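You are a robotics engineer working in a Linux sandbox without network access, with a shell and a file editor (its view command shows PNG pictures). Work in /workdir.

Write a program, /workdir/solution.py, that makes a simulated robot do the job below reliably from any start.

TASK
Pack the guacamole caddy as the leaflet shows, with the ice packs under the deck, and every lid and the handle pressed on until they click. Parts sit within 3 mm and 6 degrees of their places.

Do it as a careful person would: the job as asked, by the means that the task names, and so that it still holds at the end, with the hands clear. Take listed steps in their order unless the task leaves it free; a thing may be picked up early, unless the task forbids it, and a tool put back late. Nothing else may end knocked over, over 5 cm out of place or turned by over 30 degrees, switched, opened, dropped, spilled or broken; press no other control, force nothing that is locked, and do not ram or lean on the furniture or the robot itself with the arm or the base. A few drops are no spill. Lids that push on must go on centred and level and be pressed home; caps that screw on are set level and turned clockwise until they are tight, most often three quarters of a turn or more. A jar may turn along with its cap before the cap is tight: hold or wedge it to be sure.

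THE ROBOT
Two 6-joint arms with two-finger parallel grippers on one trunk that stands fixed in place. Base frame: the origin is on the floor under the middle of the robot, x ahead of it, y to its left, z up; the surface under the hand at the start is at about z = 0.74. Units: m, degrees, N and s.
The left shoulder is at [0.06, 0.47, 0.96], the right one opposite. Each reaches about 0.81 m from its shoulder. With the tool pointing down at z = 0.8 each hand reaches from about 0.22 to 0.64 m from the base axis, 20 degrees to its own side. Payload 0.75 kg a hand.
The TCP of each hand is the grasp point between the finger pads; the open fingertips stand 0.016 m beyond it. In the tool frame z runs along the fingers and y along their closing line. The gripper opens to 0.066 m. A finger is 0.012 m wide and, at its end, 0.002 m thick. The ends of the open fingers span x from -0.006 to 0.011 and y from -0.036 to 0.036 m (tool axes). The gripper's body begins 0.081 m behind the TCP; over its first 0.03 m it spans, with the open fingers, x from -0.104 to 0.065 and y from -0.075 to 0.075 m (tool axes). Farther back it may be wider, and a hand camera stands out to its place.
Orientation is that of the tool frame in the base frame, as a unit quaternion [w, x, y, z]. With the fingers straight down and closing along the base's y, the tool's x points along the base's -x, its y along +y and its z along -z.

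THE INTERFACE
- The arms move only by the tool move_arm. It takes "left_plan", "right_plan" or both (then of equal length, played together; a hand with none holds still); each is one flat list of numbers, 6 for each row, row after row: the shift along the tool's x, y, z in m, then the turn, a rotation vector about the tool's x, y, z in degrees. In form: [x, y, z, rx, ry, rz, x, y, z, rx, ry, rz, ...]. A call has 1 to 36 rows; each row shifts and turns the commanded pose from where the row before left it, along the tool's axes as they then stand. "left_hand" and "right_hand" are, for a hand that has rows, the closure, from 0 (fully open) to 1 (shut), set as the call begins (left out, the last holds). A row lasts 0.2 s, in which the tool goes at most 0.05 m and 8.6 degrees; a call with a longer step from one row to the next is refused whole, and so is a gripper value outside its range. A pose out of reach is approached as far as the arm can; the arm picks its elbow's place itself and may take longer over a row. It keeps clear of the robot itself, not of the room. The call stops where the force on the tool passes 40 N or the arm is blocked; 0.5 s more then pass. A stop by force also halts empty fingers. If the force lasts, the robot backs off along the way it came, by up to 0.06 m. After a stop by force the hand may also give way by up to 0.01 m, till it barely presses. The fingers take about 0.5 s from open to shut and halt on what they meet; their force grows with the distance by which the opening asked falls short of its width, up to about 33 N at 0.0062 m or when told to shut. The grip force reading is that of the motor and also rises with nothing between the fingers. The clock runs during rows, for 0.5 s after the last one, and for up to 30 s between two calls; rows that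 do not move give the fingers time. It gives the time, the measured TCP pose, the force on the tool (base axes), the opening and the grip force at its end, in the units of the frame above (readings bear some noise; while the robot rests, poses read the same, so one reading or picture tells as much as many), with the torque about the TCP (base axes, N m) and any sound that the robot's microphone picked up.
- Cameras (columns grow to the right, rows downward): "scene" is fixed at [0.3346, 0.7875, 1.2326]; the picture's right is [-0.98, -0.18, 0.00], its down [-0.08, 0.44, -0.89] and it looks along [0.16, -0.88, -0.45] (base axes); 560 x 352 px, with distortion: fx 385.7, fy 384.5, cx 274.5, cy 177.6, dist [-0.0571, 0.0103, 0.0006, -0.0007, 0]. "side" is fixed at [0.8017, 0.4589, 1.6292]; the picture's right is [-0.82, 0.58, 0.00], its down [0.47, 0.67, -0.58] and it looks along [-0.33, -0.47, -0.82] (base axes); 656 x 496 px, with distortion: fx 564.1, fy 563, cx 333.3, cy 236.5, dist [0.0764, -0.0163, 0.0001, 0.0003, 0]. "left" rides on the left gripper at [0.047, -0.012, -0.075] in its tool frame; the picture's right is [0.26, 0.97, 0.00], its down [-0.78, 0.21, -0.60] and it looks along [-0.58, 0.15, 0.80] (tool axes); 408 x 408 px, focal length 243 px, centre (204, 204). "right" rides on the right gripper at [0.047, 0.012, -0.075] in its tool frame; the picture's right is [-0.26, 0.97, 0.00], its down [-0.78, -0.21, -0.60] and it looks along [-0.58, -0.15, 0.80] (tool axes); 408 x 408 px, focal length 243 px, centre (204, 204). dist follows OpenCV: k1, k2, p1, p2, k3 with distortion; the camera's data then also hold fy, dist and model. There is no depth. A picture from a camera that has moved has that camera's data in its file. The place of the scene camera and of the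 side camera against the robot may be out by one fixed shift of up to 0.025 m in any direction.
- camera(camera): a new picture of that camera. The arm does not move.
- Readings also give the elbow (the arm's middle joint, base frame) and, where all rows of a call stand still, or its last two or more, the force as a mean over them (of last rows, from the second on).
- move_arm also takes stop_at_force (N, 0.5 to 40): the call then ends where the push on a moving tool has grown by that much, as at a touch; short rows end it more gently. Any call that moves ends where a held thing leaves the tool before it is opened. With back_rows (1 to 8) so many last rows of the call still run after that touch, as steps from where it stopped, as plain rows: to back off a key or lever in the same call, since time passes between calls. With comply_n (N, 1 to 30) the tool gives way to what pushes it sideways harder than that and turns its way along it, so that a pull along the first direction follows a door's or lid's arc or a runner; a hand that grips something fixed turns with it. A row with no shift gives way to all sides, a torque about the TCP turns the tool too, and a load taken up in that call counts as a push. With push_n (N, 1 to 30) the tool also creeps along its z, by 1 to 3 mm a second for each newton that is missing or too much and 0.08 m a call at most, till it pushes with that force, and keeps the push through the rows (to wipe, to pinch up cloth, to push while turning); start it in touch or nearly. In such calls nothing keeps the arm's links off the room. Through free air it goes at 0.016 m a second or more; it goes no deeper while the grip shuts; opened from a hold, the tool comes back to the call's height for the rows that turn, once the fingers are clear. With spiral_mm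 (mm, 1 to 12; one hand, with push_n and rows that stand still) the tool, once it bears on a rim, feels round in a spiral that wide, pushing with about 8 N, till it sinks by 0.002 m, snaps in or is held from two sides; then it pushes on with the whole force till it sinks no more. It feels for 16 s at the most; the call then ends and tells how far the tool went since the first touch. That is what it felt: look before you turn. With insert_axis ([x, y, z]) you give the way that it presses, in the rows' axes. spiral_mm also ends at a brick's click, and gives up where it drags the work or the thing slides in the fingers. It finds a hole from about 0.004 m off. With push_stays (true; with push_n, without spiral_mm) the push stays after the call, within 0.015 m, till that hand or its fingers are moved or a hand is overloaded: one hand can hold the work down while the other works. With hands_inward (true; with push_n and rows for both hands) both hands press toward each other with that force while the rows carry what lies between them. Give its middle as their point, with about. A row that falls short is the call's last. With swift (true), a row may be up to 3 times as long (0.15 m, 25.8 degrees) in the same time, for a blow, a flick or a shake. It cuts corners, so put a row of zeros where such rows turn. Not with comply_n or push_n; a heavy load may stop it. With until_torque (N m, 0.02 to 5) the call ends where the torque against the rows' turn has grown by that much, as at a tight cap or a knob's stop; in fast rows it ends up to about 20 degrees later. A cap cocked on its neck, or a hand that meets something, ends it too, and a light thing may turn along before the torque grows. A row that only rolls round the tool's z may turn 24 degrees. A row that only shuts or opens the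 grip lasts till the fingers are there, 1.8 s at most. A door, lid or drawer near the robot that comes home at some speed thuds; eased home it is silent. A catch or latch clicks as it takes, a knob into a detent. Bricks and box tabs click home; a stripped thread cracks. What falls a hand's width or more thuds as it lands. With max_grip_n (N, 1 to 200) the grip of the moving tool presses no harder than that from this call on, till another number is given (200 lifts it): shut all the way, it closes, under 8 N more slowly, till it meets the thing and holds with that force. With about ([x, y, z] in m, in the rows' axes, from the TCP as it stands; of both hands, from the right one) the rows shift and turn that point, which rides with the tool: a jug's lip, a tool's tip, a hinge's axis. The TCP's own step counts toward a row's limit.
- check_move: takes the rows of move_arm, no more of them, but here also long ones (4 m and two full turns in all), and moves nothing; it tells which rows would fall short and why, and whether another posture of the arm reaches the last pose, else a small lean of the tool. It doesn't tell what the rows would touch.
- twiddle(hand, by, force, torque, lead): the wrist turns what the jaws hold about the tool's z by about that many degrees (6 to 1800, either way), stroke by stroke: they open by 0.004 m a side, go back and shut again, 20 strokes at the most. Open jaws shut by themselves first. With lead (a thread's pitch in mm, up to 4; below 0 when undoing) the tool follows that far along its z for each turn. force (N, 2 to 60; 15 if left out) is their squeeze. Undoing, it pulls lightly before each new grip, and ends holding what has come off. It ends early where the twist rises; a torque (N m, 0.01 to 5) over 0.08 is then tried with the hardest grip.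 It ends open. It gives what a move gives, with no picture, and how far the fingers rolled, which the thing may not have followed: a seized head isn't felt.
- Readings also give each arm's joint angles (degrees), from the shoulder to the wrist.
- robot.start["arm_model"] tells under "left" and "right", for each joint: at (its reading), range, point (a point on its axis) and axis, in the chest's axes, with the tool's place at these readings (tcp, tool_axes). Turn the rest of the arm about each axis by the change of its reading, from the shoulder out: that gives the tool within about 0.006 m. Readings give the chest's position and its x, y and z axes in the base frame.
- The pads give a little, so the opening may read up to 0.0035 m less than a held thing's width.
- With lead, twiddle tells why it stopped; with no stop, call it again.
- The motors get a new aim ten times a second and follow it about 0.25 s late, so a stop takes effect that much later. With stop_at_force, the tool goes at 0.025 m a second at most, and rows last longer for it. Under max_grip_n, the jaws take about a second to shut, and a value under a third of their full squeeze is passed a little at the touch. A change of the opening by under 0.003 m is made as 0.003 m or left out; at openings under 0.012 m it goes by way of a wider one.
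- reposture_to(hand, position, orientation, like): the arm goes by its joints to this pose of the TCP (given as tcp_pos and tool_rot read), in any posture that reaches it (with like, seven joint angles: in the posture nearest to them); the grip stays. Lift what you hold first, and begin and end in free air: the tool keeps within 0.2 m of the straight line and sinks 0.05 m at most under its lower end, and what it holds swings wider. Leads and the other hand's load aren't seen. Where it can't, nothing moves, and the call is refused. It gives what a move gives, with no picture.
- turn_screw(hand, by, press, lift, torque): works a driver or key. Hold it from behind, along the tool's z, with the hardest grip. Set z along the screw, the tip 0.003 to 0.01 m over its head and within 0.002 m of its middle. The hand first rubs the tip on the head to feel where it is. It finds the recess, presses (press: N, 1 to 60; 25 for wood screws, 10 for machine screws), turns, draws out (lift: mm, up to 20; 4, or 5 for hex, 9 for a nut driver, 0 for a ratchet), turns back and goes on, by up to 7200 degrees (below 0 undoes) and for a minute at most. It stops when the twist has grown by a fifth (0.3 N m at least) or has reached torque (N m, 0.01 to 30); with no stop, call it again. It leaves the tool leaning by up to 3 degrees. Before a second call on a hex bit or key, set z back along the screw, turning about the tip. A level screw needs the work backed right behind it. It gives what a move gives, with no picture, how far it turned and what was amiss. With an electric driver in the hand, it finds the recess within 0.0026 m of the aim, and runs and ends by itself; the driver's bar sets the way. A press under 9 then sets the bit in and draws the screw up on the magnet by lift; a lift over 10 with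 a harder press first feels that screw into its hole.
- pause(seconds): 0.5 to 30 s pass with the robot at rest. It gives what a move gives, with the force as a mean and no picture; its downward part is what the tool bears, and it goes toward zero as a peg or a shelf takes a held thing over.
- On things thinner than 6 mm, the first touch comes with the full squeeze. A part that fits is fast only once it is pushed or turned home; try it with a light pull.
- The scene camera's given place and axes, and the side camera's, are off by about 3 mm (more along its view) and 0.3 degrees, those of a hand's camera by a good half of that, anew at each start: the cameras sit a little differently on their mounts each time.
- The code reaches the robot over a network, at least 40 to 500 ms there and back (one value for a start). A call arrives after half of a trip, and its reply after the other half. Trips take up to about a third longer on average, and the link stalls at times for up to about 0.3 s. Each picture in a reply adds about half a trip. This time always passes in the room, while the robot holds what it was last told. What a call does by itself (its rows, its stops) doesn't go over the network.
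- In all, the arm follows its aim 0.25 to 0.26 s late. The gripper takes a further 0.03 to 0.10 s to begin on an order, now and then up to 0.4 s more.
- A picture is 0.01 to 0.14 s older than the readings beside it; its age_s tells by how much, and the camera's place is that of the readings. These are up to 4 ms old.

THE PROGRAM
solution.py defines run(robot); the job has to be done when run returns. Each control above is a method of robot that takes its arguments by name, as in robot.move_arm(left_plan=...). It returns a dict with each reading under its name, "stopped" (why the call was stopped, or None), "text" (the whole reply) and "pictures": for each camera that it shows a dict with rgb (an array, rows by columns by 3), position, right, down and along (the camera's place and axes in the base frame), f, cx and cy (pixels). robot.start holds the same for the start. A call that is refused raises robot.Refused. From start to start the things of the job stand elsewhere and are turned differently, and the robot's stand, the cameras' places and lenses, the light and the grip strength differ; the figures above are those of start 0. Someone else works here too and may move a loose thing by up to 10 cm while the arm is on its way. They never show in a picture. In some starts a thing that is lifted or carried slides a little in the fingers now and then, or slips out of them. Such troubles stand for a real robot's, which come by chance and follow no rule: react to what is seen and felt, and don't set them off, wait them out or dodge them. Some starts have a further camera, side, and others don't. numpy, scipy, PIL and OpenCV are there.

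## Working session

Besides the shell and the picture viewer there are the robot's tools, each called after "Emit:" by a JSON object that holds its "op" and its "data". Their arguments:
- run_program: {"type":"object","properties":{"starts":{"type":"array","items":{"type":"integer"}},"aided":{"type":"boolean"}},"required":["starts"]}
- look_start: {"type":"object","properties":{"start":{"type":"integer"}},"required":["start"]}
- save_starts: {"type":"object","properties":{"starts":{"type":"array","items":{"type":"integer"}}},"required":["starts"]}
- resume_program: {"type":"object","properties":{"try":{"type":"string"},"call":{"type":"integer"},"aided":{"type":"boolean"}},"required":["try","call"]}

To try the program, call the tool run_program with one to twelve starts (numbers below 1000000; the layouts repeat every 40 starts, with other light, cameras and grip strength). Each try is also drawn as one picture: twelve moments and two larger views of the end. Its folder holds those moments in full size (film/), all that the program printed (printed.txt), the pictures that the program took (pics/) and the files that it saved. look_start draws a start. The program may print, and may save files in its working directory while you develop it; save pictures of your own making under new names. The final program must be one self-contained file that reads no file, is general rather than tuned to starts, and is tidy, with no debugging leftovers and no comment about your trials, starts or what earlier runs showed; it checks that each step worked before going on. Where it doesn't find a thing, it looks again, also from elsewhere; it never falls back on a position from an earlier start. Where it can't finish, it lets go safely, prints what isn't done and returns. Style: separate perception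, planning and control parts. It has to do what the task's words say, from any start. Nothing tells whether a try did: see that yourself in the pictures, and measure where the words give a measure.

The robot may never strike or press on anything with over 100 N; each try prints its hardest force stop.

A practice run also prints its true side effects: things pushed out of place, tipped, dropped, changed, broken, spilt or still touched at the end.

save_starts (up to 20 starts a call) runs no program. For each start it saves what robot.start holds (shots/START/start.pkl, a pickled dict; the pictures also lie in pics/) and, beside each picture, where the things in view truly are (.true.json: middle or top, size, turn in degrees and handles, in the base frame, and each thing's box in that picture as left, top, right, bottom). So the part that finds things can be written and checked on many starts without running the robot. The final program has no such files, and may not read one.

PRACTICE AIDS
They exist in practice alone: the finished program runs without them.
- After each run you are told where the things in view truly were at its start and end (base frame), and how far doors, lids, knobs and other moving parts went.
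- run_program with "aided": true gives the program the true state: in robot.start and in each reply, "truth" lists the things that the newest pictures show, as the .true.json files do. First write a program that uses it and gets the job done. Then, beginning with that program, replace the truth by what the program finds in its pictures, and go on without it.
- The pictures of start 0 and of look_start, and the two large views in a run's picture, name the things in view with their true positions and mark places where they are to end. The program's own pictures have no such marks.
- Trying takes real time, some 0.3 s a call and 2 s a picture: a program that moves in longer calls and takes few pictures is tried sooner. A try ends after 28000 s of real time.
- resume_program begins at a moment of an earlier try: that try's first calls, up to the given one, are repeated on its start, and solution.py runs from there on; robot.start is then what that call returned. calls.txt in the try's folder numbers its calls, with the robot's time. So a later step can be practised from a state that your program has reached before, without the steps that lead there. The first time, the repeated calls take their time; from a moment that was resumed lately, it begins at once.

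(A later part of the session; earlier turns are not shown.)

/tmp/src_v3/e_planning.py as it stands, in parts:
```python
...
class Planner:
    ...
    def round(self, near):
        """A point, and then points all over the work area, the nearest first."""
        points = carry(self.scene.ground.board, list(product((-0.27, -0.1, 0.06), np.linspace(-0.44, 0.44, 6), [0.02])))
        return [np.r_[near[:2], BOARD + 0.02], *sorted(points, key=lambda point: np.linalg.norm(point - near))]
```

Emit:
{"op": "run_program", "data": {"starts": [132,133,134,135,136,137,138,139,140,141,142,143]}}

```text
start 132: the program ran to its end; ended at 1234 s after 682 calls; force stops 0; side effects: none; picture: runs/049_start132/film.png
truly, at the start (base frame, m): blue ice pack middle [0.403, 0.237, 0.758], turned -115.0 degrees; blue ice pack middle [0.47, 0.122, 0.761], turned -103.0 degrees; white cup deck middle [0.65, 0.195, 0.765], turned -90.0 degrees; guacamole tub middle [0.462, -0.014, 0.777], turned 144.0 degrees; red tomato cup middle [0.63, -0.305, 0.777], turned -90.0 degrees; purple onion cup middle [0.712, -0.305, 0.777], turned -90.0 degrees; green cilantro cup middle [0.63, -0.39, 0.777], turned -90.0 degrees; yellow corn cup middle [0.712, -0.39, 0.777], turned -90.0 degrees; orange chili shaker middle [0.59, -0.455, 0.8], turned -90.0 degrees; green tub cover middle [0.454, -0.163, 0.764], turned -62.0 degrees; white cup lid middle [0.546, -0.305, 0.764], turned -90.0 degrees; white cup lid middle [0.546, -0.392, 0.764], turned -90.0 degrees; white cup lid middle [0.459, -0.305, 0.764], turned -90.0 degrees; white cup lid middle [0.471, -0.421, 0.764], turned 80.0 degrees; carrying handle middle [0.59, -0.508, 0.825], turned 0.0 degrees; long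 walnut board middle [0.59, -0.1, 0.758], turned -90.0 degrees
truly, at the end (base frame, m): blue ice pack middle [0.543, -0.181, 0.765], turned 108.0 degrees; blue ice pack middle [0.494, -0.034, 0.765], turned 108.0 degrees; white cup deck middle [0.52, -0.106, 0.8], turned -72.0 degrees; guacamole tub middle [0.494, -0.028, 0.803], turned 108.0 degrees; red tomato cup middle [0.559, -0.11, 0.803], turned -72.0 degrees; purple onion cup middle [0.582, -0.178, 0.803], turned -73.0 degrees; green cilantro cup middle [0.49, -0.133, 0.803], turned -73.0 degrees; yellow corn cup middle [0.513, -0.2, 0.803], turned -58.0 degrees; orange chili shaker middle [0.511, -0.079, 0.804], turned 48.0 degrees; green tub cover middle [0.494, -0.028, 0.834], turned 107.0 degrees; white cup lid middle [0.513, -0.2, 0.834], turned -57.0 degrees; white cup lid middle [0.49, -0.133, 0.834], turned -42.0 degrees; white cup lid middle [0.559, -0.11, 0.834], turned -88.0 degrees; white cup lid middle [0.582, -0.178, 0.834], turned -172.0 degrees; carrying handle middle [0.519, -0.107, 0.855], turned 108.0 degrees
Trying again: the ice left the fingers
The caddy is packed.

start 133: the program ran to its end; ended at 1301 s after 702 calls; force stops 0; side effects: none; picture: runs/049_start133/film.png
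truly, at the start (base frame, m): blue ice pack middle [0.373, 0.156, 0.749], turned -160.0 degrees; blue ice pack middle [0.5, 0.17, 0.761], turned 0.0 degrees; white cup deck middle [0.65, 0.245, 0.765], turned -90.0 degrees; guacamole tub middle [0.472, 0.028, 0.777], turned 0.0 degrees; red tomato cup middle [0.63, -0.255, 0.777], turned -90.0 degrees; purple onion cup middle [0.712, -0.255, 0.777], turned -90.0 degrees; green cilantro cup middle [0.63, -0.34, 0.777], turned -90.0 degrees; yellow corn cup middle [0.712, -0.34, 0.777], turned -90.0 degrees; orange chili shaker middle [0.59, -0.405, 0.8], turned -90.0 degrees; green tub cover middle [0.472, -0.128, 0.764], turned 0.0 degrees; white cup lid middle [0.552, -0.264, 0.764], turned 44.0 degrees; white cup lid middle [0.535, -0.372, 0.764], turned -2.0 degrees; white cup lid middle [0.459, -0.255, 0.764], turned -90.0 degrees; white cup lid middle [0.459, -0.342, 0.764], turned -90.0 degrees; carrying handle middle [0.59, -0.458, 0.825], turned 0.0 degrees; long walnut board middle [0.59, -0.05, 0.758], turned -90.0 degrees
truly, at the end (base frame, m): blue ice pack middle [0.548, -0.147, 0.765], turned 117.0 degrees; blue ice pack middle [0.479, -0.008, 0.765], turned -63.0 degrees; white cup deck middle [0.514, -0.078, 0.8], turned -64.0 degrees; guacamole tub middle [0.478, -0.003, 0.803], turned -64.0 degrees; red tomato cup middle [0.553, -0.076, 0.803], turned -61.0 degrees; purple onion cup middle [0.586, -0.14, 0.803], turned -51.0 degrees; green cilantro cup middle [0.489, -0.108, 0.803], turned -62.0 degrees; yellow corn cup middle [0.521, -0.173, 0.803], turned -107.0 degrees; orange chili shaker middle [0.5, -0.052, 0.804], turned 42.0 degrees; green tub cover middle [0.478, -0.003, 0.834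], turned -64.0 degrees; white cup lid middle [0.521, -0.173, 0.834], turned 42.0 degrees; white cup lid middle [0.489, -0.108, 0.834], turned -35.0 degrees; white cup lid middle [0.553, -0.076, 0.834], turned -123.0 degrees; white cup lid middle [0.586, -0.14, 0.834], turned -33.0 degrees; carrying handle middle [0.513, -0.078, 0.855], turned 116.0 degrees; red tape gun middle [0.424, 0.619, 0.769], turned 10.0 degrees
The caddy is packed.

start 134: the program ran to its end; ended at 1135 s after 644 calls; force stops 0; side effects: none; picture: runs/049_start134/film.png
truly, at the start (base frame, m): blue ice pack middle [0.392, 0.175, 0.757], turned -135.0 degrees; blue ice pack middle [0.5, 0.12, 0.761], turned 0.0 degrees; white cup deck middle [0.65, 0.195, 0.765], turned -90.0 degrees; guacamole tub middle [0.472, -0.022, 0.777], turned 0.0 degrees; red tomato cup middle [0.63, -0.305, 0.777], turned -90.0 degrees; purple onion cup middle [0.727, -0.302, 0.777], turned 62.0 degrees; green cilantro cup middle [0.63, -0.39, 0.777], turned -90.0 degrees; yellow corn cup middle [0.712, -0.39, 0.777], turned -90.0 degrees; orange chili shaker middle [0.59, -0.455, 0.8], turned -90.0 degrees; green tub cover middle [0.434, -0.147, 0.764], turned 102.0 degrees; white cup lid middle [0.546, -0.305, 0.764], turned -90.0 degrees; white cup lid middle [0.515, -0.43, 0.764], turned -47.0 degrees; white cup lid middle [0.459, -0.305, 0.764], turned -90.0 degrees; white cup lid middle [0.418, -0.4, 0.762], turned -2.0 degrees; carrying handle middle [0.59, -0.508, 0.825], turned 0.0 degrees; long walnut board middle [0.59, -0.1, 0.758], turned -90.0 degrees
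truly, at the end (base frame, m): blue ice pack middle [0.537, -0.197, 0.765], turned -72.0 degrees; blue ice pack middle [0.49, -0.05, 0.765], turned -73.0 degrees; white cup deck middle [0.513, -0.122, 0.8], turned -73.0 degrees; guacamole tub middle [0.488, -0.044, 0.803], turned -73.0 degrees; red tomato cup middle [0.552, -0.127, 0.803], turned -68.0 degrees; purple onion cup middle [0.574, -0.194, 0.803], turned 48.0 degrees; green cilantro cup middle [0.485, -0.148, 0.803], turned -71.0 degrees; yellow corn cup middle [0.506, -0.217, 0.803], turned -57.0 degrees; orange chili shaker middle [0.504, -0.094, 0.804], turned 48.0 degrees; green tub cover middle [0.488, -0.044, 0.834], turned -72.0 degrees; white cup lid middle [0.506, -0.217, 0.834], turned -147.0 degrees; white cup lid middle [0.485, -0.148, 0.834], turned -120.0 degrees; white cup lid middle [0.574, -0.194, 0.834], turned -165.0 degrees; white cup lid middle [0.552, -0.127, 0.834], turned -133.0 degrees; carrying handle middle [0.513, -0.123, 0.855], turned 107.0 degrees
The caddy is packed.

start 135: the program ran to its end; ended at 1376 s after 820 calls; force stops 0; side effects: none; picture: runs/049_start135/film.png
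truly, at the start (base frame, m): blue ice pack middle [0.491, 0.323, 0.761], turned 8.0 degrees; blue ice pack middle [0.472, 0.154, 0.761], turned 97.0 degrees; white cup deck middle [0.65, 0.195, 0.765], turned -90.0 degrees; guacamole tub middle [0.446, 0.011, 0.777], turned 98.0 degrees; red tomato cup middle [0.614, -0.318, 0.777], turned -87.0 degrees; purple onion cup middle [0.712, -0.305, 0.777], turned -90.0 degrees; green cilantro cup middle [0.63, -0.39, 0.777], turned -90.0 degrees; yellow corn cup middle [0.712, -0.39, 0.777], turned -90.0 degrees; orange chili shaker middle [0.59, -0.455, 0.8], turned -90.0 degrees; green tub cover middle [0.445, -0.134, 0.764], turned 85.0 degrees; white cup lid middle [0.546, -0.305, 0.764], turned -90.0 degrees; white cup lid middle [0.546, -0.392, 0.764], turned -90.0 degrees; white cup lid middle [0.439, -0.305, 0.764], turned 54.0 degrees; white cup lid middle [0.462, -0.428, 0.764], turned 24.0 degrees; carrying handle middle [0.59, -0.508, 0.825], turned 0.0 degrees; long walnut board middle [0.59, -0.1, 0.758], turned -90.0 degrees
truly, at the end (base frame, m): blue ice pack middle [0.495, -0.058, 0.765], turned -72.0 degrees; blue ice pack middle [0.544, -0.205, 0.765], turned -72.0 degrees; white cup deck middle [0.52, -0.131, 0.8], turned -72.0 degrees; guacamole tub middle [0.495, -0.053, 0.803], turned 108.0 degrees; red tomato cup middle [0.559, -0.136, 0.803], turned -113.0 degrees; purple onion cup middle [0.58, -0.204, 0.803], turned -71.0 degrees; green cilantro cup middle [0.49, -0.158, 0.803], turned -74.0 degrees; yellow corn cup middle [0.512, -0.226, 0.803], turned -50.0 degrees; orange chili shaker middle [0.51, -0.104, 0.804], turned 48.0 degrees; green tub cover middle [0.495, -0.053, 0.834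], turned -72.0 degrees; white cup lid middle [0.512, -0.226, 0.834], turned 41.0 degrees; white cup lid middle [0.49, -0.158, 0.834], turned -45.0 degrees; white cup lid middle [0.559, -0.136, 0.834], turned 59.0 degrees; white cup lid middle [0.58, -0.204, 0.834], turned 135.0 degrees; carrying handle middle [0.519, -0.131, 0.855], turned 108.0 degrees; red tape gun middle [0.424, 0.569, 0.769], turned 10.0 degrees
Trying again: the ice left the fingers
Trying again: the tub left the fingers
Trying again: the cover is not where it was
Trying again: the handle left the fingers
The caddy is packed.

start 136: the program ran to its end; ended at 1395 s after 669 calls; force stops 1, the hardest at 41 N; side effects: none; picture: runs/049_start136/film.png
truly, at the start (base frame, m): blue ice pack middle [0.433, 0.238, 0.761], turned 153.0 degrees; blue ice pack middle [0.49, 0.116, 0.761], turned -97.0 degrees; white cup deck middle [0.65, 0.145, 0.765], turned -90.0 degrees; guacamole tub middle [0.491, -0.064, 0.777], turned 171.0 degrees; red tomato cup middle [0.63, -0.355, 0.777], turned -90.0 degrees; purple onion cup middle [0.712, -0.355, 0.777], turned -90.0 degrees; green cilantro cup middle [0.62, -0.432, 0.777], turned 85.0 degrees; yellow corn cup middle [0.711, -0.453, 0.777], turned -177.0 degrees; orange chili shaker middle [0.59, -0.505, 0.8], turned -90.0 degrees; green tub cover middle [0.472, -0.228, 0.764], turned 0.0 degrees; white cup lid middle [0.546, -0.355, 0.764], turned -90.0 degrees; white cup lid middle [0.546, -0.442, 0.764], turned -90.0 degrees; white cup lid middle [0.459, -0.355, 0.764], turned -90.0 degrees; white cup lid middle [0.435, -0.454, 0.764], turned 32.0 degrees; carrying handle middle [0.59, -0.558, 0.825], turned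 0.0 degrees; long walnut board middle [0.59, -0.15, 0.758], turned -90.0 degrees
truly, at the end (base frame, m): blue ice pack middle [0.554, -0.226, 0.765], turned 117.0 degrees; blue ice pack middle [0.483, -0.089, 0.765], turned 117.0 degrees; white cup deck middle [0.518, -0.157, 0.8], turned -63.0 degrees; guacamole tub middle [0.48, -0.084, 0.803], turned 117.0 degrees; red tomato cup middle [0.557, -0.155, 0.803], turned -109.0 degrees; purple onion cup middle [0.59, -0.219, 0.803], turned -75.0 degrees; green cilantro cup middle [0.493, -0.188, 0.803], turned 97.0 degrees; yellow corn cup middle [0.526, -0.251, 0.803], turned -142.0 degrees; orange chili shaker middle [0.504, -0.131, 0.804], turned -153.0 degrees; green tub cover middle [0.48, -0.084, 0.834], turned 117.0 degrees; white cup lid middle [0.526, -0.251, 0.834], turned -69.0 degrees; white cup lid middle [0.493, -0.188, 0.834], turned -33.0 degrees; white cup lid middle [0.59, -0.219, 0.834], turned -78.0 degrees; white cup lid middle [0.557, -0.155, 0.834], turned 61.0 degrees; carrying handle middle [0.518, -0.157, 0.855], turned 117.0 degrees; red tape gun middle [0.424, 0.519, 0.769], turned 10.0 degrees
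Trying again: the cover has moved
Trying again: the cover left the fingers
Trying again: the deck left the fingers
Trying again: the right hand was stopped: stopped in row 7 (right hand): the force on the tool passed its limit at 41 N (the readings are from after the stop); the commanded pose is now the measured one
The caddy is packed.

start 137: the program ran to its end; ended at 1123 s after 649 calls; force stops 0; side effects: none; picture: runs/049_start137/film.png
truly, at the start (base frame, m): blue ice pack middle [0.458, 0.316, 0.761], turned -169.0 degrees; blue ice pack middle [0.442, 0.104, 0.761], turned 100.0 degrees; white cup deck middle [0.65, 0.195, 0.765], turned -90.0 degrees; guacamole tub middle [0.461, -0.028, 0.777], turned 4.0 degrees; red tomato cup middle [0.63, -0.305, 0.777], turned -90.0 degrees; purple onion cup middle [0.723, -0.309, 0.777], turned 138.0 degrees; green cilantro cup middle [0.63, -0.39, 0.777], turned -90.0 degrees; yellow corn cup middle [0.717, -0.428, 0.777], turned -149.0 degrees; orange chili shaker middle [0.59, -0.455, 0.8], turned -90.0 degrees; green tub cover middle [0.472, -0.178, 0.764], turned 0.0 degrees; white cup lid middle [0.546, -0.305, 0.764], turned -90.0 degrees; white cup lid middle [0.546, -0.392, 0.764], turned -90.0 degrees; white cup lid middle [0.472, -0.293, 0.764], turned 171.0 degrees; white cup lid middle [0.442, -0.385, 0.764], turned -154.0 degrees; carrying handle middle [0.59, -0.508, 0.825], turned 0.0 degrees; long walnut board middle [0.59, -0.1, 0.758], turned -90.0 degrees
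truly, at the end (base frame, m): blue ice pack middle [0.48, -0.042, 0.765], turned 118.0 degrees; blue ice pack middle [0.552, -0.178, 0.765], turned -62.0 degrees; white cup deck middle [0.516, -0.111, 0.8], turned -62.0 degrees; guacamole tub middle [0.477, -0.038, 0.803], turned -62.0 degrees; red tomato cup middle [0.555, -0.108, 0.803], turned -77.0 degrees; purple onion cup middle [0.588, -0.172, 0.803], turned 154.0 degrees; green cilantro cup middle [0.492, -0.141, 0.803], turned -77.0 degrees; yellow corn cup middle [0.525, -0.206, 0.803], turned -141.0 degrees; orange chili shaker middle [0.502, -0.086, 0.804], turned 42.0 degrees; green tub cover middle [0.477, -0.038, 0.834], turned -62.0 degrees; white cup lid middle [0.492, -0.141, 0.834], turned -77.0 degrees; white cup lid middle [0.525, -0.206, 0.834], turned -48.0 degrees; white cup lid middle [0.588, -0.172, 0.834], turned 167.0 degrees; white cup lid middle [0.555, -0.108, 0.834], turned -96.0 degrees; carrying handle middle [0.515, -0.111, 0.855], turned 118.0 degrees; red tape gun middle [0.424, 0.569, 0.769], turned 10.0 degrees
The caddy is packed.

start 138: the program ran to its end; ended at 969 s after 517 calls; force stops 0; side effects: none; picture: runs/049_start138/film.png
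truly, at the start (base frame, m): blue ice pack middle [0.496, 0.271, 0.749], turned -82.0 degrees; blue ice pack middle [0.421, 0.04, 0.76], turned -106.0 degrees; white cup deck middle [0.65, 0.095, 0.765], turned -90.0 degrees; guacamole tub middle [0.472, -0.122, 0.777], turned 0.0 degrees; red tomato cup middle [0.63, -0.405, 0.777], turned -90.0 degrees; purple onion cup middle [0.712, -0.405, 0.777], turned -90.0 degrees; green cilantro cup middle [0.63, -0.49, 0.777], turned -90.0 degrees; yellow corn cup middle [0.712, -0.49, 0.777], turned -90.0 degrees; orange chili shaker middle [0.59, -0.555, 0.8], turned -90.0 degrees; green tub cover middle [0.422, -0.286, 0.764], turned -146.0 degrees; white cup lid middle [0.546, -0.405, 0.764], turned -90.0 degrees; white cup lid middle [0.546, -0.492, 0.764], turned -90.0 degrees; white cup lid middle [0.459, -0.405, 0.764], turned -90.0 degrees; white cup lid middle [0.476, -0.48, 0.764], turned -88.0 degrees; carrying handle middle [0.59, -0.608, 0.825], turned 0.0 degrees; long walnut board middle [0.59, -0.2, 0.758], turned -90.0 degrees
truly, at the end (base frame, m): blue ice pack middle [0.486, -0.123, 0.765], turned 118.0 degrees; blue ice pack middle [0.559, -0.26, 0.765], turned 118.0 degrees; white cup deck middle [0.523, -0.191, 0.8], turned -62.0 degrees; guacamole tub middle [0.485, -0.117, 0.803], turned -62.0 degrees; red tomato cup middle [0.563, -0.187, 0.803], turned -63.0 degrees; purple onion cup middle [0.596, -0.251, 0.803], turned -62.0 degrees; green cilantro cup middle [0.499, -0.22, 0.803], turned -77.0 degrees; yellow corn cup middle [0.532, -0.284, 0.803], turned -62.0 degrees; orange chili shaker middle [0.509, -0.165, 0.804], turned 27.0 degrees; green tub cover middle [0.485, -0.117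, 0.834], turned 118.0 degrees; white cup lid middle [0.499, -0.22, 0.834], turned -75.0 degrees; white cup lid middle [0.532, -0.284, 0.834], turned -47.0 degrees; white cup lid middle [0.563, -0.187, 0.834], turned -77.0 degrees; white cup lid middle [0.596, -0.251, 0.834], turned -59.0 degrees; carrying handle middle [0.522, -0.191, 0.855], turned 118.0 degrees; red tape gun middle [0.424, 0.469, 0.769], turned 10.0 degrees
The caddy is packed.

start 139: the program ran to its end; ended at 1741 s after 1029 calls; force stops 0; side effects: none; picture: runs/049_start139/film.png
truly, at the start (base frame, m): blue ice pack middle [0.462, 0.309, 0.761], turned -118.0 degrees; blue ice pack middle [0.461, 0.137, 0.761], turned 71.0 degrees; white cup deck middle [0.65, 0.195, 0.765], turned -90.0 degrees; guacamole tub middle [0.434, 0.008, 0.777], turned 88.0 degrees; red tomato cup middle [0.63, -0.305, 0.777], turned -90.0 degrees; purple onion cup middle [0.712, -0.305, 0.777], turned -90.0 degrees; green cilantro cup middle [0.63, -0.39, 0.777], turned -90.0 degrees; yellow corn cup middle [0.712, -0.411, 0.777], turned -31.0 degrees; orange chili shaker middle [0.59, -0.455, 0.8], turned -90.0 degrees; green tub cover middle [0.43, -0.181, 0.764], turned 12.0 degrees; white cup lid middle [0.546, -0.305, 0.764], turned -90.0 degrees; white cup lid middle [0.546, -0.392, 0.764], turned -90.0 degrees; white cup lid middle [0.459, -0.305, 0.764], turned -90.0 degrees; white cup lid middle [0.459, -0.411, 0.764], turned -89.0 degrees; carrying handle middle [0.59, -0.508, 0.825], turned 0.0 degrees; long walnut board middle [0.59, -0.1, 0.758], turned -90.0 degrees
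truly, at the end (base frame, m): blue ice pack middle [0.475, -0.062, 0.765], turned 120.0 degrees; blue ice pack middle [0.552, -0.196, 0.765], turned -59.0 degrees; white cup deck middle [0.515, -0.129, 0.8], turned -60.0 degrees; guacamole tub middle [0.475, -0.057, 0.803], turned 120.0 degrees; red tomato cup middle [0.555, -0.125, 0.803], turned -74.0 degrees; purple onion cup middle [0.589, -0.188, 0.803], turned -76.0 degrees; green cilantro cup middle [0.491, -0.162, 0.803], turned -60.0 degrees; yellow corn cup middle [0.529, -0.223, 0.803], turned -2.0 degrees; orange chili shaker middle [0.499, -0.104, 0.804], turned 44.0 degrees; green tub cover middle [0.475, -0.057, 0.834], turned 120.0 degrees; white cup lid middle [0.529, -0.223, 0.834], turned -15.0 degrees; white cup lid middle [0.491, -0.162, 0.834], turned -30.0 degrees; white cup lid middle [0.589, -0.188, 0.834], turned -90.0 degrees; white cup lid middle [0.555, -0.125, 0.834], turned 25.0 degrees; carrying handle middle [0.514, -0.129, 0.855], turned 120.0 degrees; red tape gun middle [0.424, 0.569, 0.769], turned 10.0 degrees
Trying again: the deck sticks 17 mm above its place
Trying again: the deck sticks 19 mm above its place
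The caddy is packed.

start 140: the program ran to its end; ended at 1435 s after 676 calls; force stops 0; side effects: none; picture: runs/049_start140/film.png
truly, at the start (base frame, m): blue ice pack middle [0.472, 0.282, 0.761], turned 95.0 degrees; blue ice pack middle [0.452, 0.127, 0.761], turned -3.0 degrees; white cup deck middle [0.65, 0.195, 0.765], turned -90.0 degrees; guacamole tub middle [0.442, -0.026, 0.777], turned 99.0 degrees; red tomato cup middle [0.63, -0.305, 0.777], turned -90.0 degrees; purple onion cup middle [0.712, -0.305, 0.777], turned -90.0 degrees; green cilantro cup middle [0.63, -0.39, 0.777], turned -90.0 degrees; yellow corn cup middle [0.712, -0.39, 0.777], turned -90.0 degrees; orange chili shaker middle [0.59, -0.455, 0.8], turned -90.0 degrees; green tub cover middle [0.472, -0.178, 0.764], turned 0.0 degrees; white cup lid middle [0.546, -0.305, 0.764], turned -90.0 degrees; white cup lid middle [0.546, -0.392, 0.764], turned -90.0 degrees; white cup lid middle [0.459, -0.305, 0.764], turned -90.0 degrees; white cup lid middle [0.418, -0.433, 0.762], turned 142.0 degrees; carrying handle middle [0.59, -0.508, 0.825], turned 0.0 degrees; teal caddy base middle [0.62, -0.1, 0.78], turned -90.0 degrees
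truly, at the end (base frame, m): blue ice pack middle [0.488, -0.046, 0.765], turned -73.0 degrees; blue ice pack middle [0.536, -0.193, 0.765], turned -73.0 degrees; white cup deck middle [0.513, -0.119, 0.8], turned -73.0 degrees; guacamole tub middle [0.488, -0.041, 0.803], turned 108.0 degrees; red tomato cup middle [0.552, -0.124, 0.803], turned -73.0 degrees; purple onion cup middle [0.574, -0.192, 0.803], turned -62.0 degrees; green cilantro cup middle [0.483, -0.145, 0.803], turned -66.0 degrees; yellow corn cup middle [0.504, -0.214, 0.803], turned -57.0 degrees; orange chili shaker middle [0.504, -0.091, 0.804], turned 47.0 degrees; green tub cover middle [0.488, -0.041, 0.834], turned 108.0 degrees; white cup lid middle [0.483, -0.145, 0.834], turned -137.0 degrees; white cup lid middle [0.504, -0.214, 0.834], turned -43.0 degrees; white cup lid middle [0.574, -0.192, 0.834], turned -86.0 degrees; white cup lid middle [0.552, -0.124, 0.834], turned 42.0 degrees; carrying handle middle [0.512, -0.12, 0.855], turned 107.0 degrees; red tape gun middle [0.424, 0.569, 0.769], turned 10.0 degrees
Trying again: the tub left the fingers
Trying again: the purple left the fingers
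The caddy is packed.

start 141: the program ran to its end; ended at 1212 s after 649 calls; force stops 0; side effects: none; picture: runs/049_start141/film.png
truly, at the start (base frame, m): blue ice pack middle [0.466, 0.319, 0.761], turned -132.0 degrees; blue ice pack middle [0.456, 0.115, 0.761], turned 33.0 degrees; white cup deck middle [0.65, 0.195, 0.765], turned -90.0 degrees; guacamole tub middle [0.472, -0.022, 0.777], turned 0.0 degrees; red tomato cup middle [0.63, -0.305, 0.777], turned -90.0 degrees; purple onion cup middle [0.712, -0.305, 0.777], turned -90.0 degrees; green cilantro cup middle [0.63, -0.39, 0.777], turned -90.0 degrees; yellow corn cup middle [0.712, -0.39, 0.777], turned -90.0 degrees; orange chili shaker middle [0.59, -0.455, 0.8], turned -90.0 degrees; green tub cover middle [0.443, -0.16, 0.764], turned 90.0 degrees; white cup lid middle [0.546, -0.305, 0.764], turned -90.0 degrees; white cup lid middle [0.546, -0.392, 0.764], turned -90.0 degrees; white cup lid middle [0.443, -0.282, 0.764], turned -49.0 degrees; white cup lid middle [0.44, -0.381, 0.764], turned 101.0 degrees; carrying handle middle [0.59, -0.508, 0.825], turned 0.0 degrees; long walnut board middle [0.59, -0.1, 0.758], turned -90.0 degrees
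truly, at the end (base frame, m): blue ice pack middle [0.476, -0.043, 0.765], turned 116.0 degrees; blue ice pack middle [0.543, -0.182, 0.765], turned -64.0 degrees; white cup deck middle [0.51, -0.111, 0.8], turned -64.0 degrees; guacamole tub middle [0.473, -0.038, 0.803], turned -64.0 degrees; red tomato cup middle [0.548, -0.11, 0.803], turned -63.0 degrees; purple onion cup middle [0.58, -0.175, 0.803], turned -46.0 degrees; green cilantro cup middle [0.484, -0.14, 0.803], turned -63.0 degrees; yellow corn cup middle [0.516, -0.205, 0.803], turned -16.0 degrees; orange chili shaker middle [0.496, -0.085, 0.804], turned 40.0 degrees; green tub cover middle [0.473, -0.038, 0.834], turned -64.0 degrees; white cup lid middle [0.484, -0.14, 0.834], turned -78.0 degrees; white cup lid middle [0.516, -0.205, 0.834], turned -48.0 degrees; white cup lid middle [0.58, -0.175, 0.834], turned -51.0 degrees; white cup lid middle [0.548, -0.11, 0.834], turned 128.0 degrees; carrying handle middle [0.509, -0.112, 0.855], turned 115.0 degrees; red tape gun middle [0.424, 0.569, 0.769], turned 10.0 degrees
The caddy is packed.

start 142: the program ran to its end; ended at 1367 s after 721 calls; force stops 0; side effects: none; picture: runs/049_start142/film.png
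truly, at the start (base frame, m): blue ice pack middle [0.418, 0.292, 0.76], turned -114.0 degrees; blue ice pack middle [0.457, 0.197, 0.761], turned 90.0 degrees; white cup deck middle [0.65, 0.245, 0.765], turned -90.0 degrees; guacamole tub middle [0.468, 0.042, 0.777], turned 138.0 degrees; red tomato cup middle [0.63, -0.255, 0.777], turned -90.0 degrees; purple onion cup middle [0.712, -0.255, 0.777], turned -90.0 degrees; green cilantro cup middle [0.63, -0.34, 0.777], turned -90.0 degrees; yellow corn cup middle [0.721, -0.377, 0.777], turned 92.0 degrees; orange chili shaker middle [0.59, -0.405, 0.8], turned -90.0 degrees; green tub cover middle [0.443, -0.141, 0.764], turned 12.0 degrees; white cup lid middle [0.546, -0.255, 0.764], turned -90.0 degrees; white cup lid middle [0.546, -0.342, 0.764], turned -90.0 degrees; white cup lid middle [0.459, -0.255, 0.764], turned -90.0 degrees; white cup lid middle [0.459, -0.342, 0.764], turned -90.0 degrees; carrying handle middle [0.59, -0.458, 0.825], turned 0.0 degrees; long walnut board middle [0.59, -0.05, 0.758], turned -90.0 degrees
truly, at the end (base frame, m): blue ice pack middle [0.551, -0.147, 0.765], turned 117.0 degrees; blue ice pack middle [0.479, -0.01, 0.765], turned -63.0 degrees; white cup deck middle [0.515, -0.078, 0.8], turned -62.0 degrees; guacamole tub middle [0.476, -0.005, 0.803], turned 118.0 degrees; red tomato cup middle [0.554, -0.075, 0.803], turned -61.0 degrees; purple onion cup middle [0.588, -0.138, 0.803], turned -93.0 degrees; green cilantro cup middle [0.49, -0.108, 0.803], turned -60.0 degrees; yellow corn cup middle [0.524, -0.172, 0.803], turned 86.0 degrees; orange chili shaker middle [0.501, -0.051, 0.804], turned 43.0 degrees; green tub cover middle [0.476, -0.005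, 0.834], turned 118.0 degrees; white cup lid middle [0.49, -0.108, 0.834], turned -1.0 degrees; white cup lid middle [0.524, -0.172, 0.834], turned -48.0 degrees; white cup lid middle [0.554, -0.075, 0.834], turned -123.0 degrees; white cup lid middle [0.588, -0.138, 0.834], turned -25.0 degrees; carrying handle middle [0.514, -0.078, 0.855], turned 118.0 degrees; red tape gun middle [0.424, 0.619, 0.769], turned 10.0 degrees
Trying again: the cover left the fingers
Trying again: the ice left the fingers
The caddy is packed.

start 143: the program ran to its end; ended at 1431 s after 682 calls; force stops 0; side effects: none; picture: runs/049_start143/film.png
truly, at the start (base frame, m): blue ice pack middle [0.469, 0.244, 0.761], turned 91.0 degrees; blue ice pack middle [0.423, 0.149, 0.761], turned 116.0 degrees; white cup deck middle [0.65, 0.145, 0.765], turned -90.0 degrees; guacamole tub middle [0.454, -0.069, 0.777], turned -158.0 degrees; red tomato cup middle [0.63, -0.355, 0.777], turned -90.0 degrees; purple onion cup middle [0.712, -0.355, 0.777], turned -90.0 degrees; green cilantro cup middle [0.63, -0.44, 0.777], turned -90.0 degrees; yellow corn cup middle [0.715, -0.459, 0.777], turned 139.0 degrees; orange chili shaker middle [0.59, -0.505, 0.8], turned -90.0 degrees; green tub cover middle [0.421, -0.204, 0.763], turned 75.0 degrees; white cup lid middle [0.546, -0.355, 0.764], turned -90.0 degrees; white cup lid middle [0.546, -0.442, 0.764], turned -90.0 degrees; white cup lid middle [0.464, -0.332, 0.764], turned -93.0 degrees; white cup lid middle [0.459, -0.442, 0.764], turned -90.0 degrees; carrying handle middle [0.59, -0.558, 0.825], turned 0.0 degrees; teal caddy base middle [0.62, -0.15, 0.78], turned -90.0 degrees
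truly, at the end (base frame, m): blue ice pack middle [0.478, -0.092, 0.765], turned -62.0 degrees; blue ice pack middle [0.551, -0.229, 0.765], turned -62.0 degrees; white cup deck middle [0.515, -0.161, 0.8], turned -62.0 degrees; guacamole tub middle [0.477, -0.087, 0.803], turned 118.0 degrees; red tomato cup middle [0.555, -0.158, 0.803], turned -62.0 degrees; purple onion cup middle [0.589, -0.222, 0.803], turned -73.0 degrees; green cilantro cup middle [0.491, -0.192, 0.803], turned -77.0 degrees; yellow corn cup middle [0.524, -0.255, 0.803], turned 165.0 degrees; orange chili shaker middle [0.5, -0.136, 0.804], turned -138.0 degrees; green tub cover middle [0.477, -0.087, 0.834], turned 118.0 degrees; white cup lid middle [0.524, -0.255, 0.834], turned -80.0 degrees; white cup lid middle [0.491, -0.192, 0.834], turned -47.0 degrees; white cup lid middle [0.589, -0.222, 0.834], turned -91.0 degrees; white cup lid middle [0.555, -0.158, 0.834], turned -62.0 degrees; carrying handle middle [0.514, -0.161, 0.855], turned 118.0 degrees; red tape gun middle [0.424, 0.519, 0.769], turned 10.0 degrees
Trying again: the ice left the fingers
Trying again: the deck left the fingers
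Trying again: the deck left the fingers
The caddy is packed.
```

```bash
cd /workdir && ls runs/049_start136 && cat runs/049_start136/printed.txt && grep -n -i "stopped" runs/049_start136/calls.txt | cut -c1-300 | head; head -5 runs/049_start136/calls.txt | cut -c1-300; grep -n "CUP_HOLES =\|TUB_SLOT\|ICE_POCKET\|SHAKER_HOLE" src/b_parts.py | head -5; cat tools/sheet.py
```

```text
calls.txt
film
film.png
pics
printed.txt
solution.py
Trying again: the cover has moved
Trying again: the cover left the fingers
Trying again: the deck left the fingers
Trying again: the right hand was stopped: stopped in row 7 (right hand): the force on the tool passed its limit at 41 N (the readings are from after the stop); the commanded pose is now the measured one
The caddy is packed.
1 2.5 s move_arm
2 2.8 s camera
3 6.0 s move_arm
4 6.3 s camera
5 9.5 s move_arm
40:CUP_HOLES = {"red": (36, -16), "purple": (36, -88), "green": (-36, -16), "yellow": (-36, -88)}
41:SHAKER_HOLE, TUB_SLOT, ICE_POCKET, SOCKET = (0, 29), (0, 82), 78, 140
61:        rod(12.6, 0, 8, "white", SHAKER_HOLE, hollow=True),
62:        block(55, 25, 0, 8, "white", TUB_SLOT, hollow=True)),
import json,glob,os,cv2,sys,numpy as np
os.chdir('/workdir/runs/'+sys.argv[1]); t0,t1,n=map(int,sys.argv[2:5]); side=(sys.argv+[''])[5]
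cams=[l.split() for l in open('calls.txt') if l.strip().endswith('camera')]
pics=sorted((p for p in glob.glob('pics/*.png') if not os.path.basename(p).startswith('000')),key=lambda p:int(os.path.basename(p).split('_')[0]))
sel=[(c,p) for c,p in zip(cams,pics) if t0<=float(c[1])<=t1 and side in p]
sel=[sel[int(i)] for i in np.unique(np.linspace(0,len(sel)-1,n).round())]
cols=6 if n>12 else 4; S=1500//cols if n>12 else 360; ims=[]
for c,p in sel:
    im=cv2.resize((255*(cv2.imread(p)[::-1,::-1]/255.)**.7).astype(np.uint8),(S,S),interpolation=cv2.INTER_AREA); cv2.putText(im,'#%s t%.0f %s'%(c[0],float(c[1]),p.split('_')[1][0]),(3,14),0,.5,(0,255,255),1); ims.append(im)
ims+=[ims[0]*0]*(-len(ims)%cols)
cv2.imwrite('/workdir/view/x.png',np.vstack([np.hstack(ims[i:i+cols]) for i in range(0,len(ims),cols)]))
```

View /workdir/runs/049_start136/film.png

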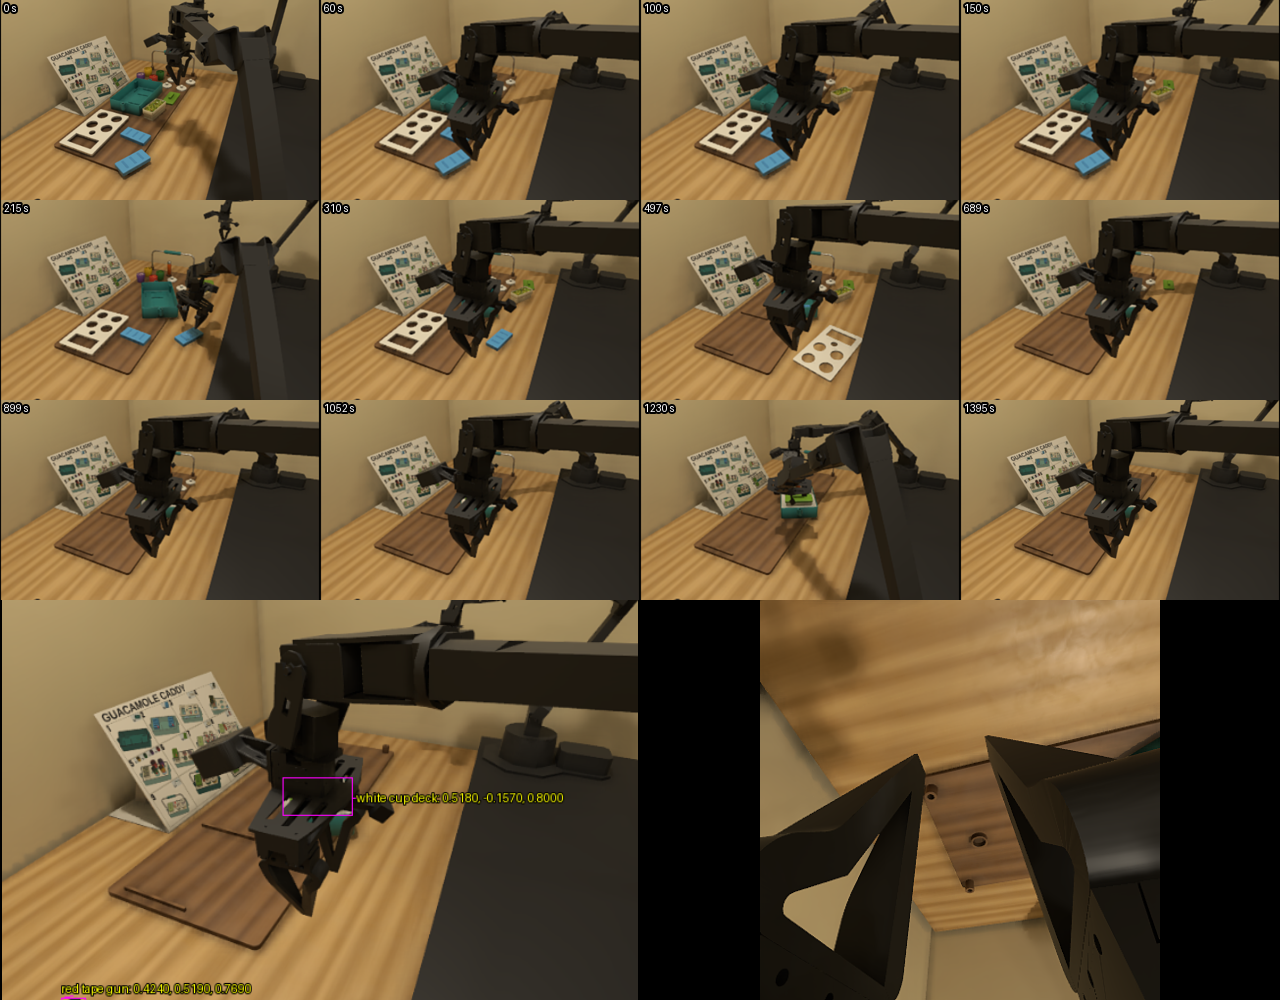

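```bash
cd /workdir && grep -n "reposture" runs/049_start136/calls.txt; cat > tools/chk.py <<'EOF'
import numpy as np,sys
# per start: ice1(x y yaw) ice2 deck tub red purple green yellow shaker handle
H=dict(tub=(0,82),red=(36,-16),purple=(36,-88),green=(-36,-16),yellow=(-36,-88),shaker=(0,29))
def R(a): a=np.radians(a); return np.array([[np.cos(a),-np.sin(a)],[np.sin(a),np.cos(a)]])
for l in sys.stdin:
    v=list(map(float,l.split())); s=int(v[0]); i1,i2,dk,tub=(v[1+3*k:4+3*k] for k in range(4)); rest=np.reshape(v[13:23],(5,2)); hd=v[23:26]
    pts=np.array([tub[:2],*rest]); mod=np.array(list(H.values()))
    # the deck's turn is given to 1 degree only
    r=R(dk[2]+90); e=np.linalg.norm((pts-dk[:2])@r-mod,axis=1)
    rb=R(hd[2]+90); ice=[min(np.linalg.norm((np.array(i[:2])-hd[:2])@rb-(0,sg*78)) for sg in(1,-1)) for i in(i1,i2)]
    w=lambda a:abs((a+90)%180-90)
    print(s,'tub,cups,shaker',e.round(1),'ice',np.round(ice,1),'deck %.1f'%np.linalg.norm(np.subtract(dk[:2],hd[:2])),'turns',[w(a[2]-hd[2]) for a in(i1,i2,dk,tub)])
EOF
python tools/chk.py <<'EOF'
132 543 -181 108 494 -34 108 520 -106 -72 494 -28 108 559 -110 582 -178 490 -133 513 -200 511 -79 519 -107 108
133 548 -147 117 479 -8 -63 514 -78 -64 478 -3 -64 553 -76 586 -140 489 -108 521 -173 500 -52 513 -78 116
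134 537 -197 -72 490 -50 -73 513 -122 -73 488 -44 -73 552 -127 574 -194 485 -148 506 -217 504 -94 513 -123 107
135 495 -58 -72 544 -205 -72 520 -131 -72 495 -53 108 559 -136 580 -204 490 -158 512 -226 510 -104 519 -131 108
136 554 -226 117 483 -89 117 518 -157 -63 480 -84 117 557 -155 590 -219 493 -188 526 -251 504 -131 518 -157 117
137 480 -42 118 552 -178 -62 516 -111 -62 477 -38 -62 555 -108 588 -172 492 -141 525 -206 502 -86 515 -111 118
138 486 -123 118 559 -260 118 523 -191 -62 485 -117 -62 563 -187 596 -251 499 -220 532 -284 509 -165 522 -191 118
139 475 -62 120 552 -196 -59 515 -129 -60 475 -57 120 555 -125 589 -188 491 -162 529 -223 499 -104 514 -129 120
140 488 -46 -73 536 -193 -73 513 -119 -73 488 -41 108 552 -124 574 -192 483 -145 504 -214 504 -91 512 -120 107
141 476 -43 116 543 -182 -64 510 -111 -64 473 -38 -64 548 -110 580 -175 484 -140 516 -205 496 -85 509 -112 115
142 551 -147 117 479 -10 -63 515 -78 -62 476 -5 118 554 -75 588 -138 490 -108 524 -172 501 -51 514 -78 118
143 478 -92 -62 551 -229 -62 515 -161 -62 477 -87 118 555 -158 589 -222 491 -192 524 -255 500 -136 514 -161 118
EOF
```

```text
54:54 125.8 s reposture_to
154:154 359.6 s reposture_to
171:171 401.7 s reposture_to
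206:206 483.4 s reposture_to
539:539 1133.2 s reposture_to
132 tub,cups,shaker [0.7 0.2 0.8 1.  0.8 0.6] ice [0.2 1.5] deck 1.4 turns [0.0, 0.0, 0.0, 0.0]
133 tub,cups,shaker [1.3 0.7 1.7 0.4 0.8 1.3] ice [1.4 0.2] deck 1.0 turns [1.0, 1.0, 0.0, 0.0]
134 tub,cups,shaker [1.1 0.2 1.8 1.8 1.7 0.6] ice [1.3 1.6] deck 1.0 turns [1.0, 0.0, 0.0, 0.0]
135 tub,cups,shaker [0.3 0.9 1.5 1.  1.  1.2] ice [1.2 0.9] deck 1.0 turns [0.0, 0.0, 0.0, 0.0]
136 tub,cups,shaker [0.8 0.4 0.1 0.4 0.8 0.8] ice [0.8 1.6] deck 0.0 turns [0.0, 0.0, 0.0, 0.0]
137 tub,cups,shaker [0.8 0.4 1.1 1.1 0.7 0.7] ice [1.6 1.9] deck 1.0 turns [0.0, 0.0, 0.0, 0.0]
138 tub,cups,shaker [1.7 1.4 0.8 2.  1.7 0.6] ice [1.1 0.4] deck 1.0 turns [0.0, 0.0, 0.0, 0.0]
139 tub,cups,shaker [1.4 0.8 1.4 1.4 1.2 1.5] ice [0.5 1.1] deck 1.0 turns [0.0, 1.0, 0.0, 0.0]
140 tub,cups,shaker [1.1 0.2 1.1 0.3 0.4 0.6] ice [1.3 2. ] deck 1.4 turns [0.0, 0.0, 0.0, 1.0]
141 tub,cups,shaker [1.3 1.4 1.2 1.3 0.9 1.3] ice [1.7 1.2] deck 1.4 turns [1.0, 1.0, 1.0, 1.0]
142 tub,cups,shaker [0.8 0.4 0.8 1.3 0.8 1.4] ice [0.4 1.8] deck 1.0 turns [1.0, 1.0, 0.0, 0.0]
143 tub,cups,shaker [1.7 0.7 0.9 0.3 0.8 1.5] ice [0.6 0.9] deck 1.0 turns [0.0, 0.0, 0.0, 0.0]
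```

```bash
cd /workdir && sed -n 515,560p runs/049_start136/calls.txt | tr '\n' ';'; cd tools && python sheet.py 049_start136 1085 1235 24
```

```text
515 1090.6 s move_arm;516 1090.9 s camera;517 1095.0 s move_arm;518 1095.3 s camera;519 1098.0 s move_arm;520 1099.6 s move_arm;521 1101.3 s move_arm;522 1102.9 s move_arm;523 1104.5 s move_arm;524 1104.9 s camera;525 1106.8 s move_arm;526 1108.5 s move_arm;527 1110.1 s move_arm;528 1110.5 s camera;529 1112.7 s move_arm;530 1114.2 s move_arm;531 1115.9 s move_arm;532 1117.5 s move_arm;533 1119.3 s move_arm;534 1121.9 s move_arm;535 1124.6 s move_arm;536 1127.3 s move_arm;537 1129.9 s move_arm;538 1132.1 s move_arm;539 1133.2 s reposture_to;540 1134.4 s move_arm;541 1139.6 s move_arm;542 1139.9 s camera;543 1145.8 s move_arm;544 1148.0 s move_arm;545 1148.3 s camera;546 1150.7 s move_arm;547 1152.3 s move_arm;548 1152.6 s camera;549 1154.6 s move_arm;550 1154.9 s camera;551 1156.9 s move_arm;552 1158.5 s move_arm;553 1160.1 s move_arm;554 1161.7 s move_arm;555 1162.0 s camera;556 1164.0 s move_arm;557 1165.6 s move_arm;558 1167.2 s move_arm;559 1167.5 s camera;560 1169.8 s move_arm;
```

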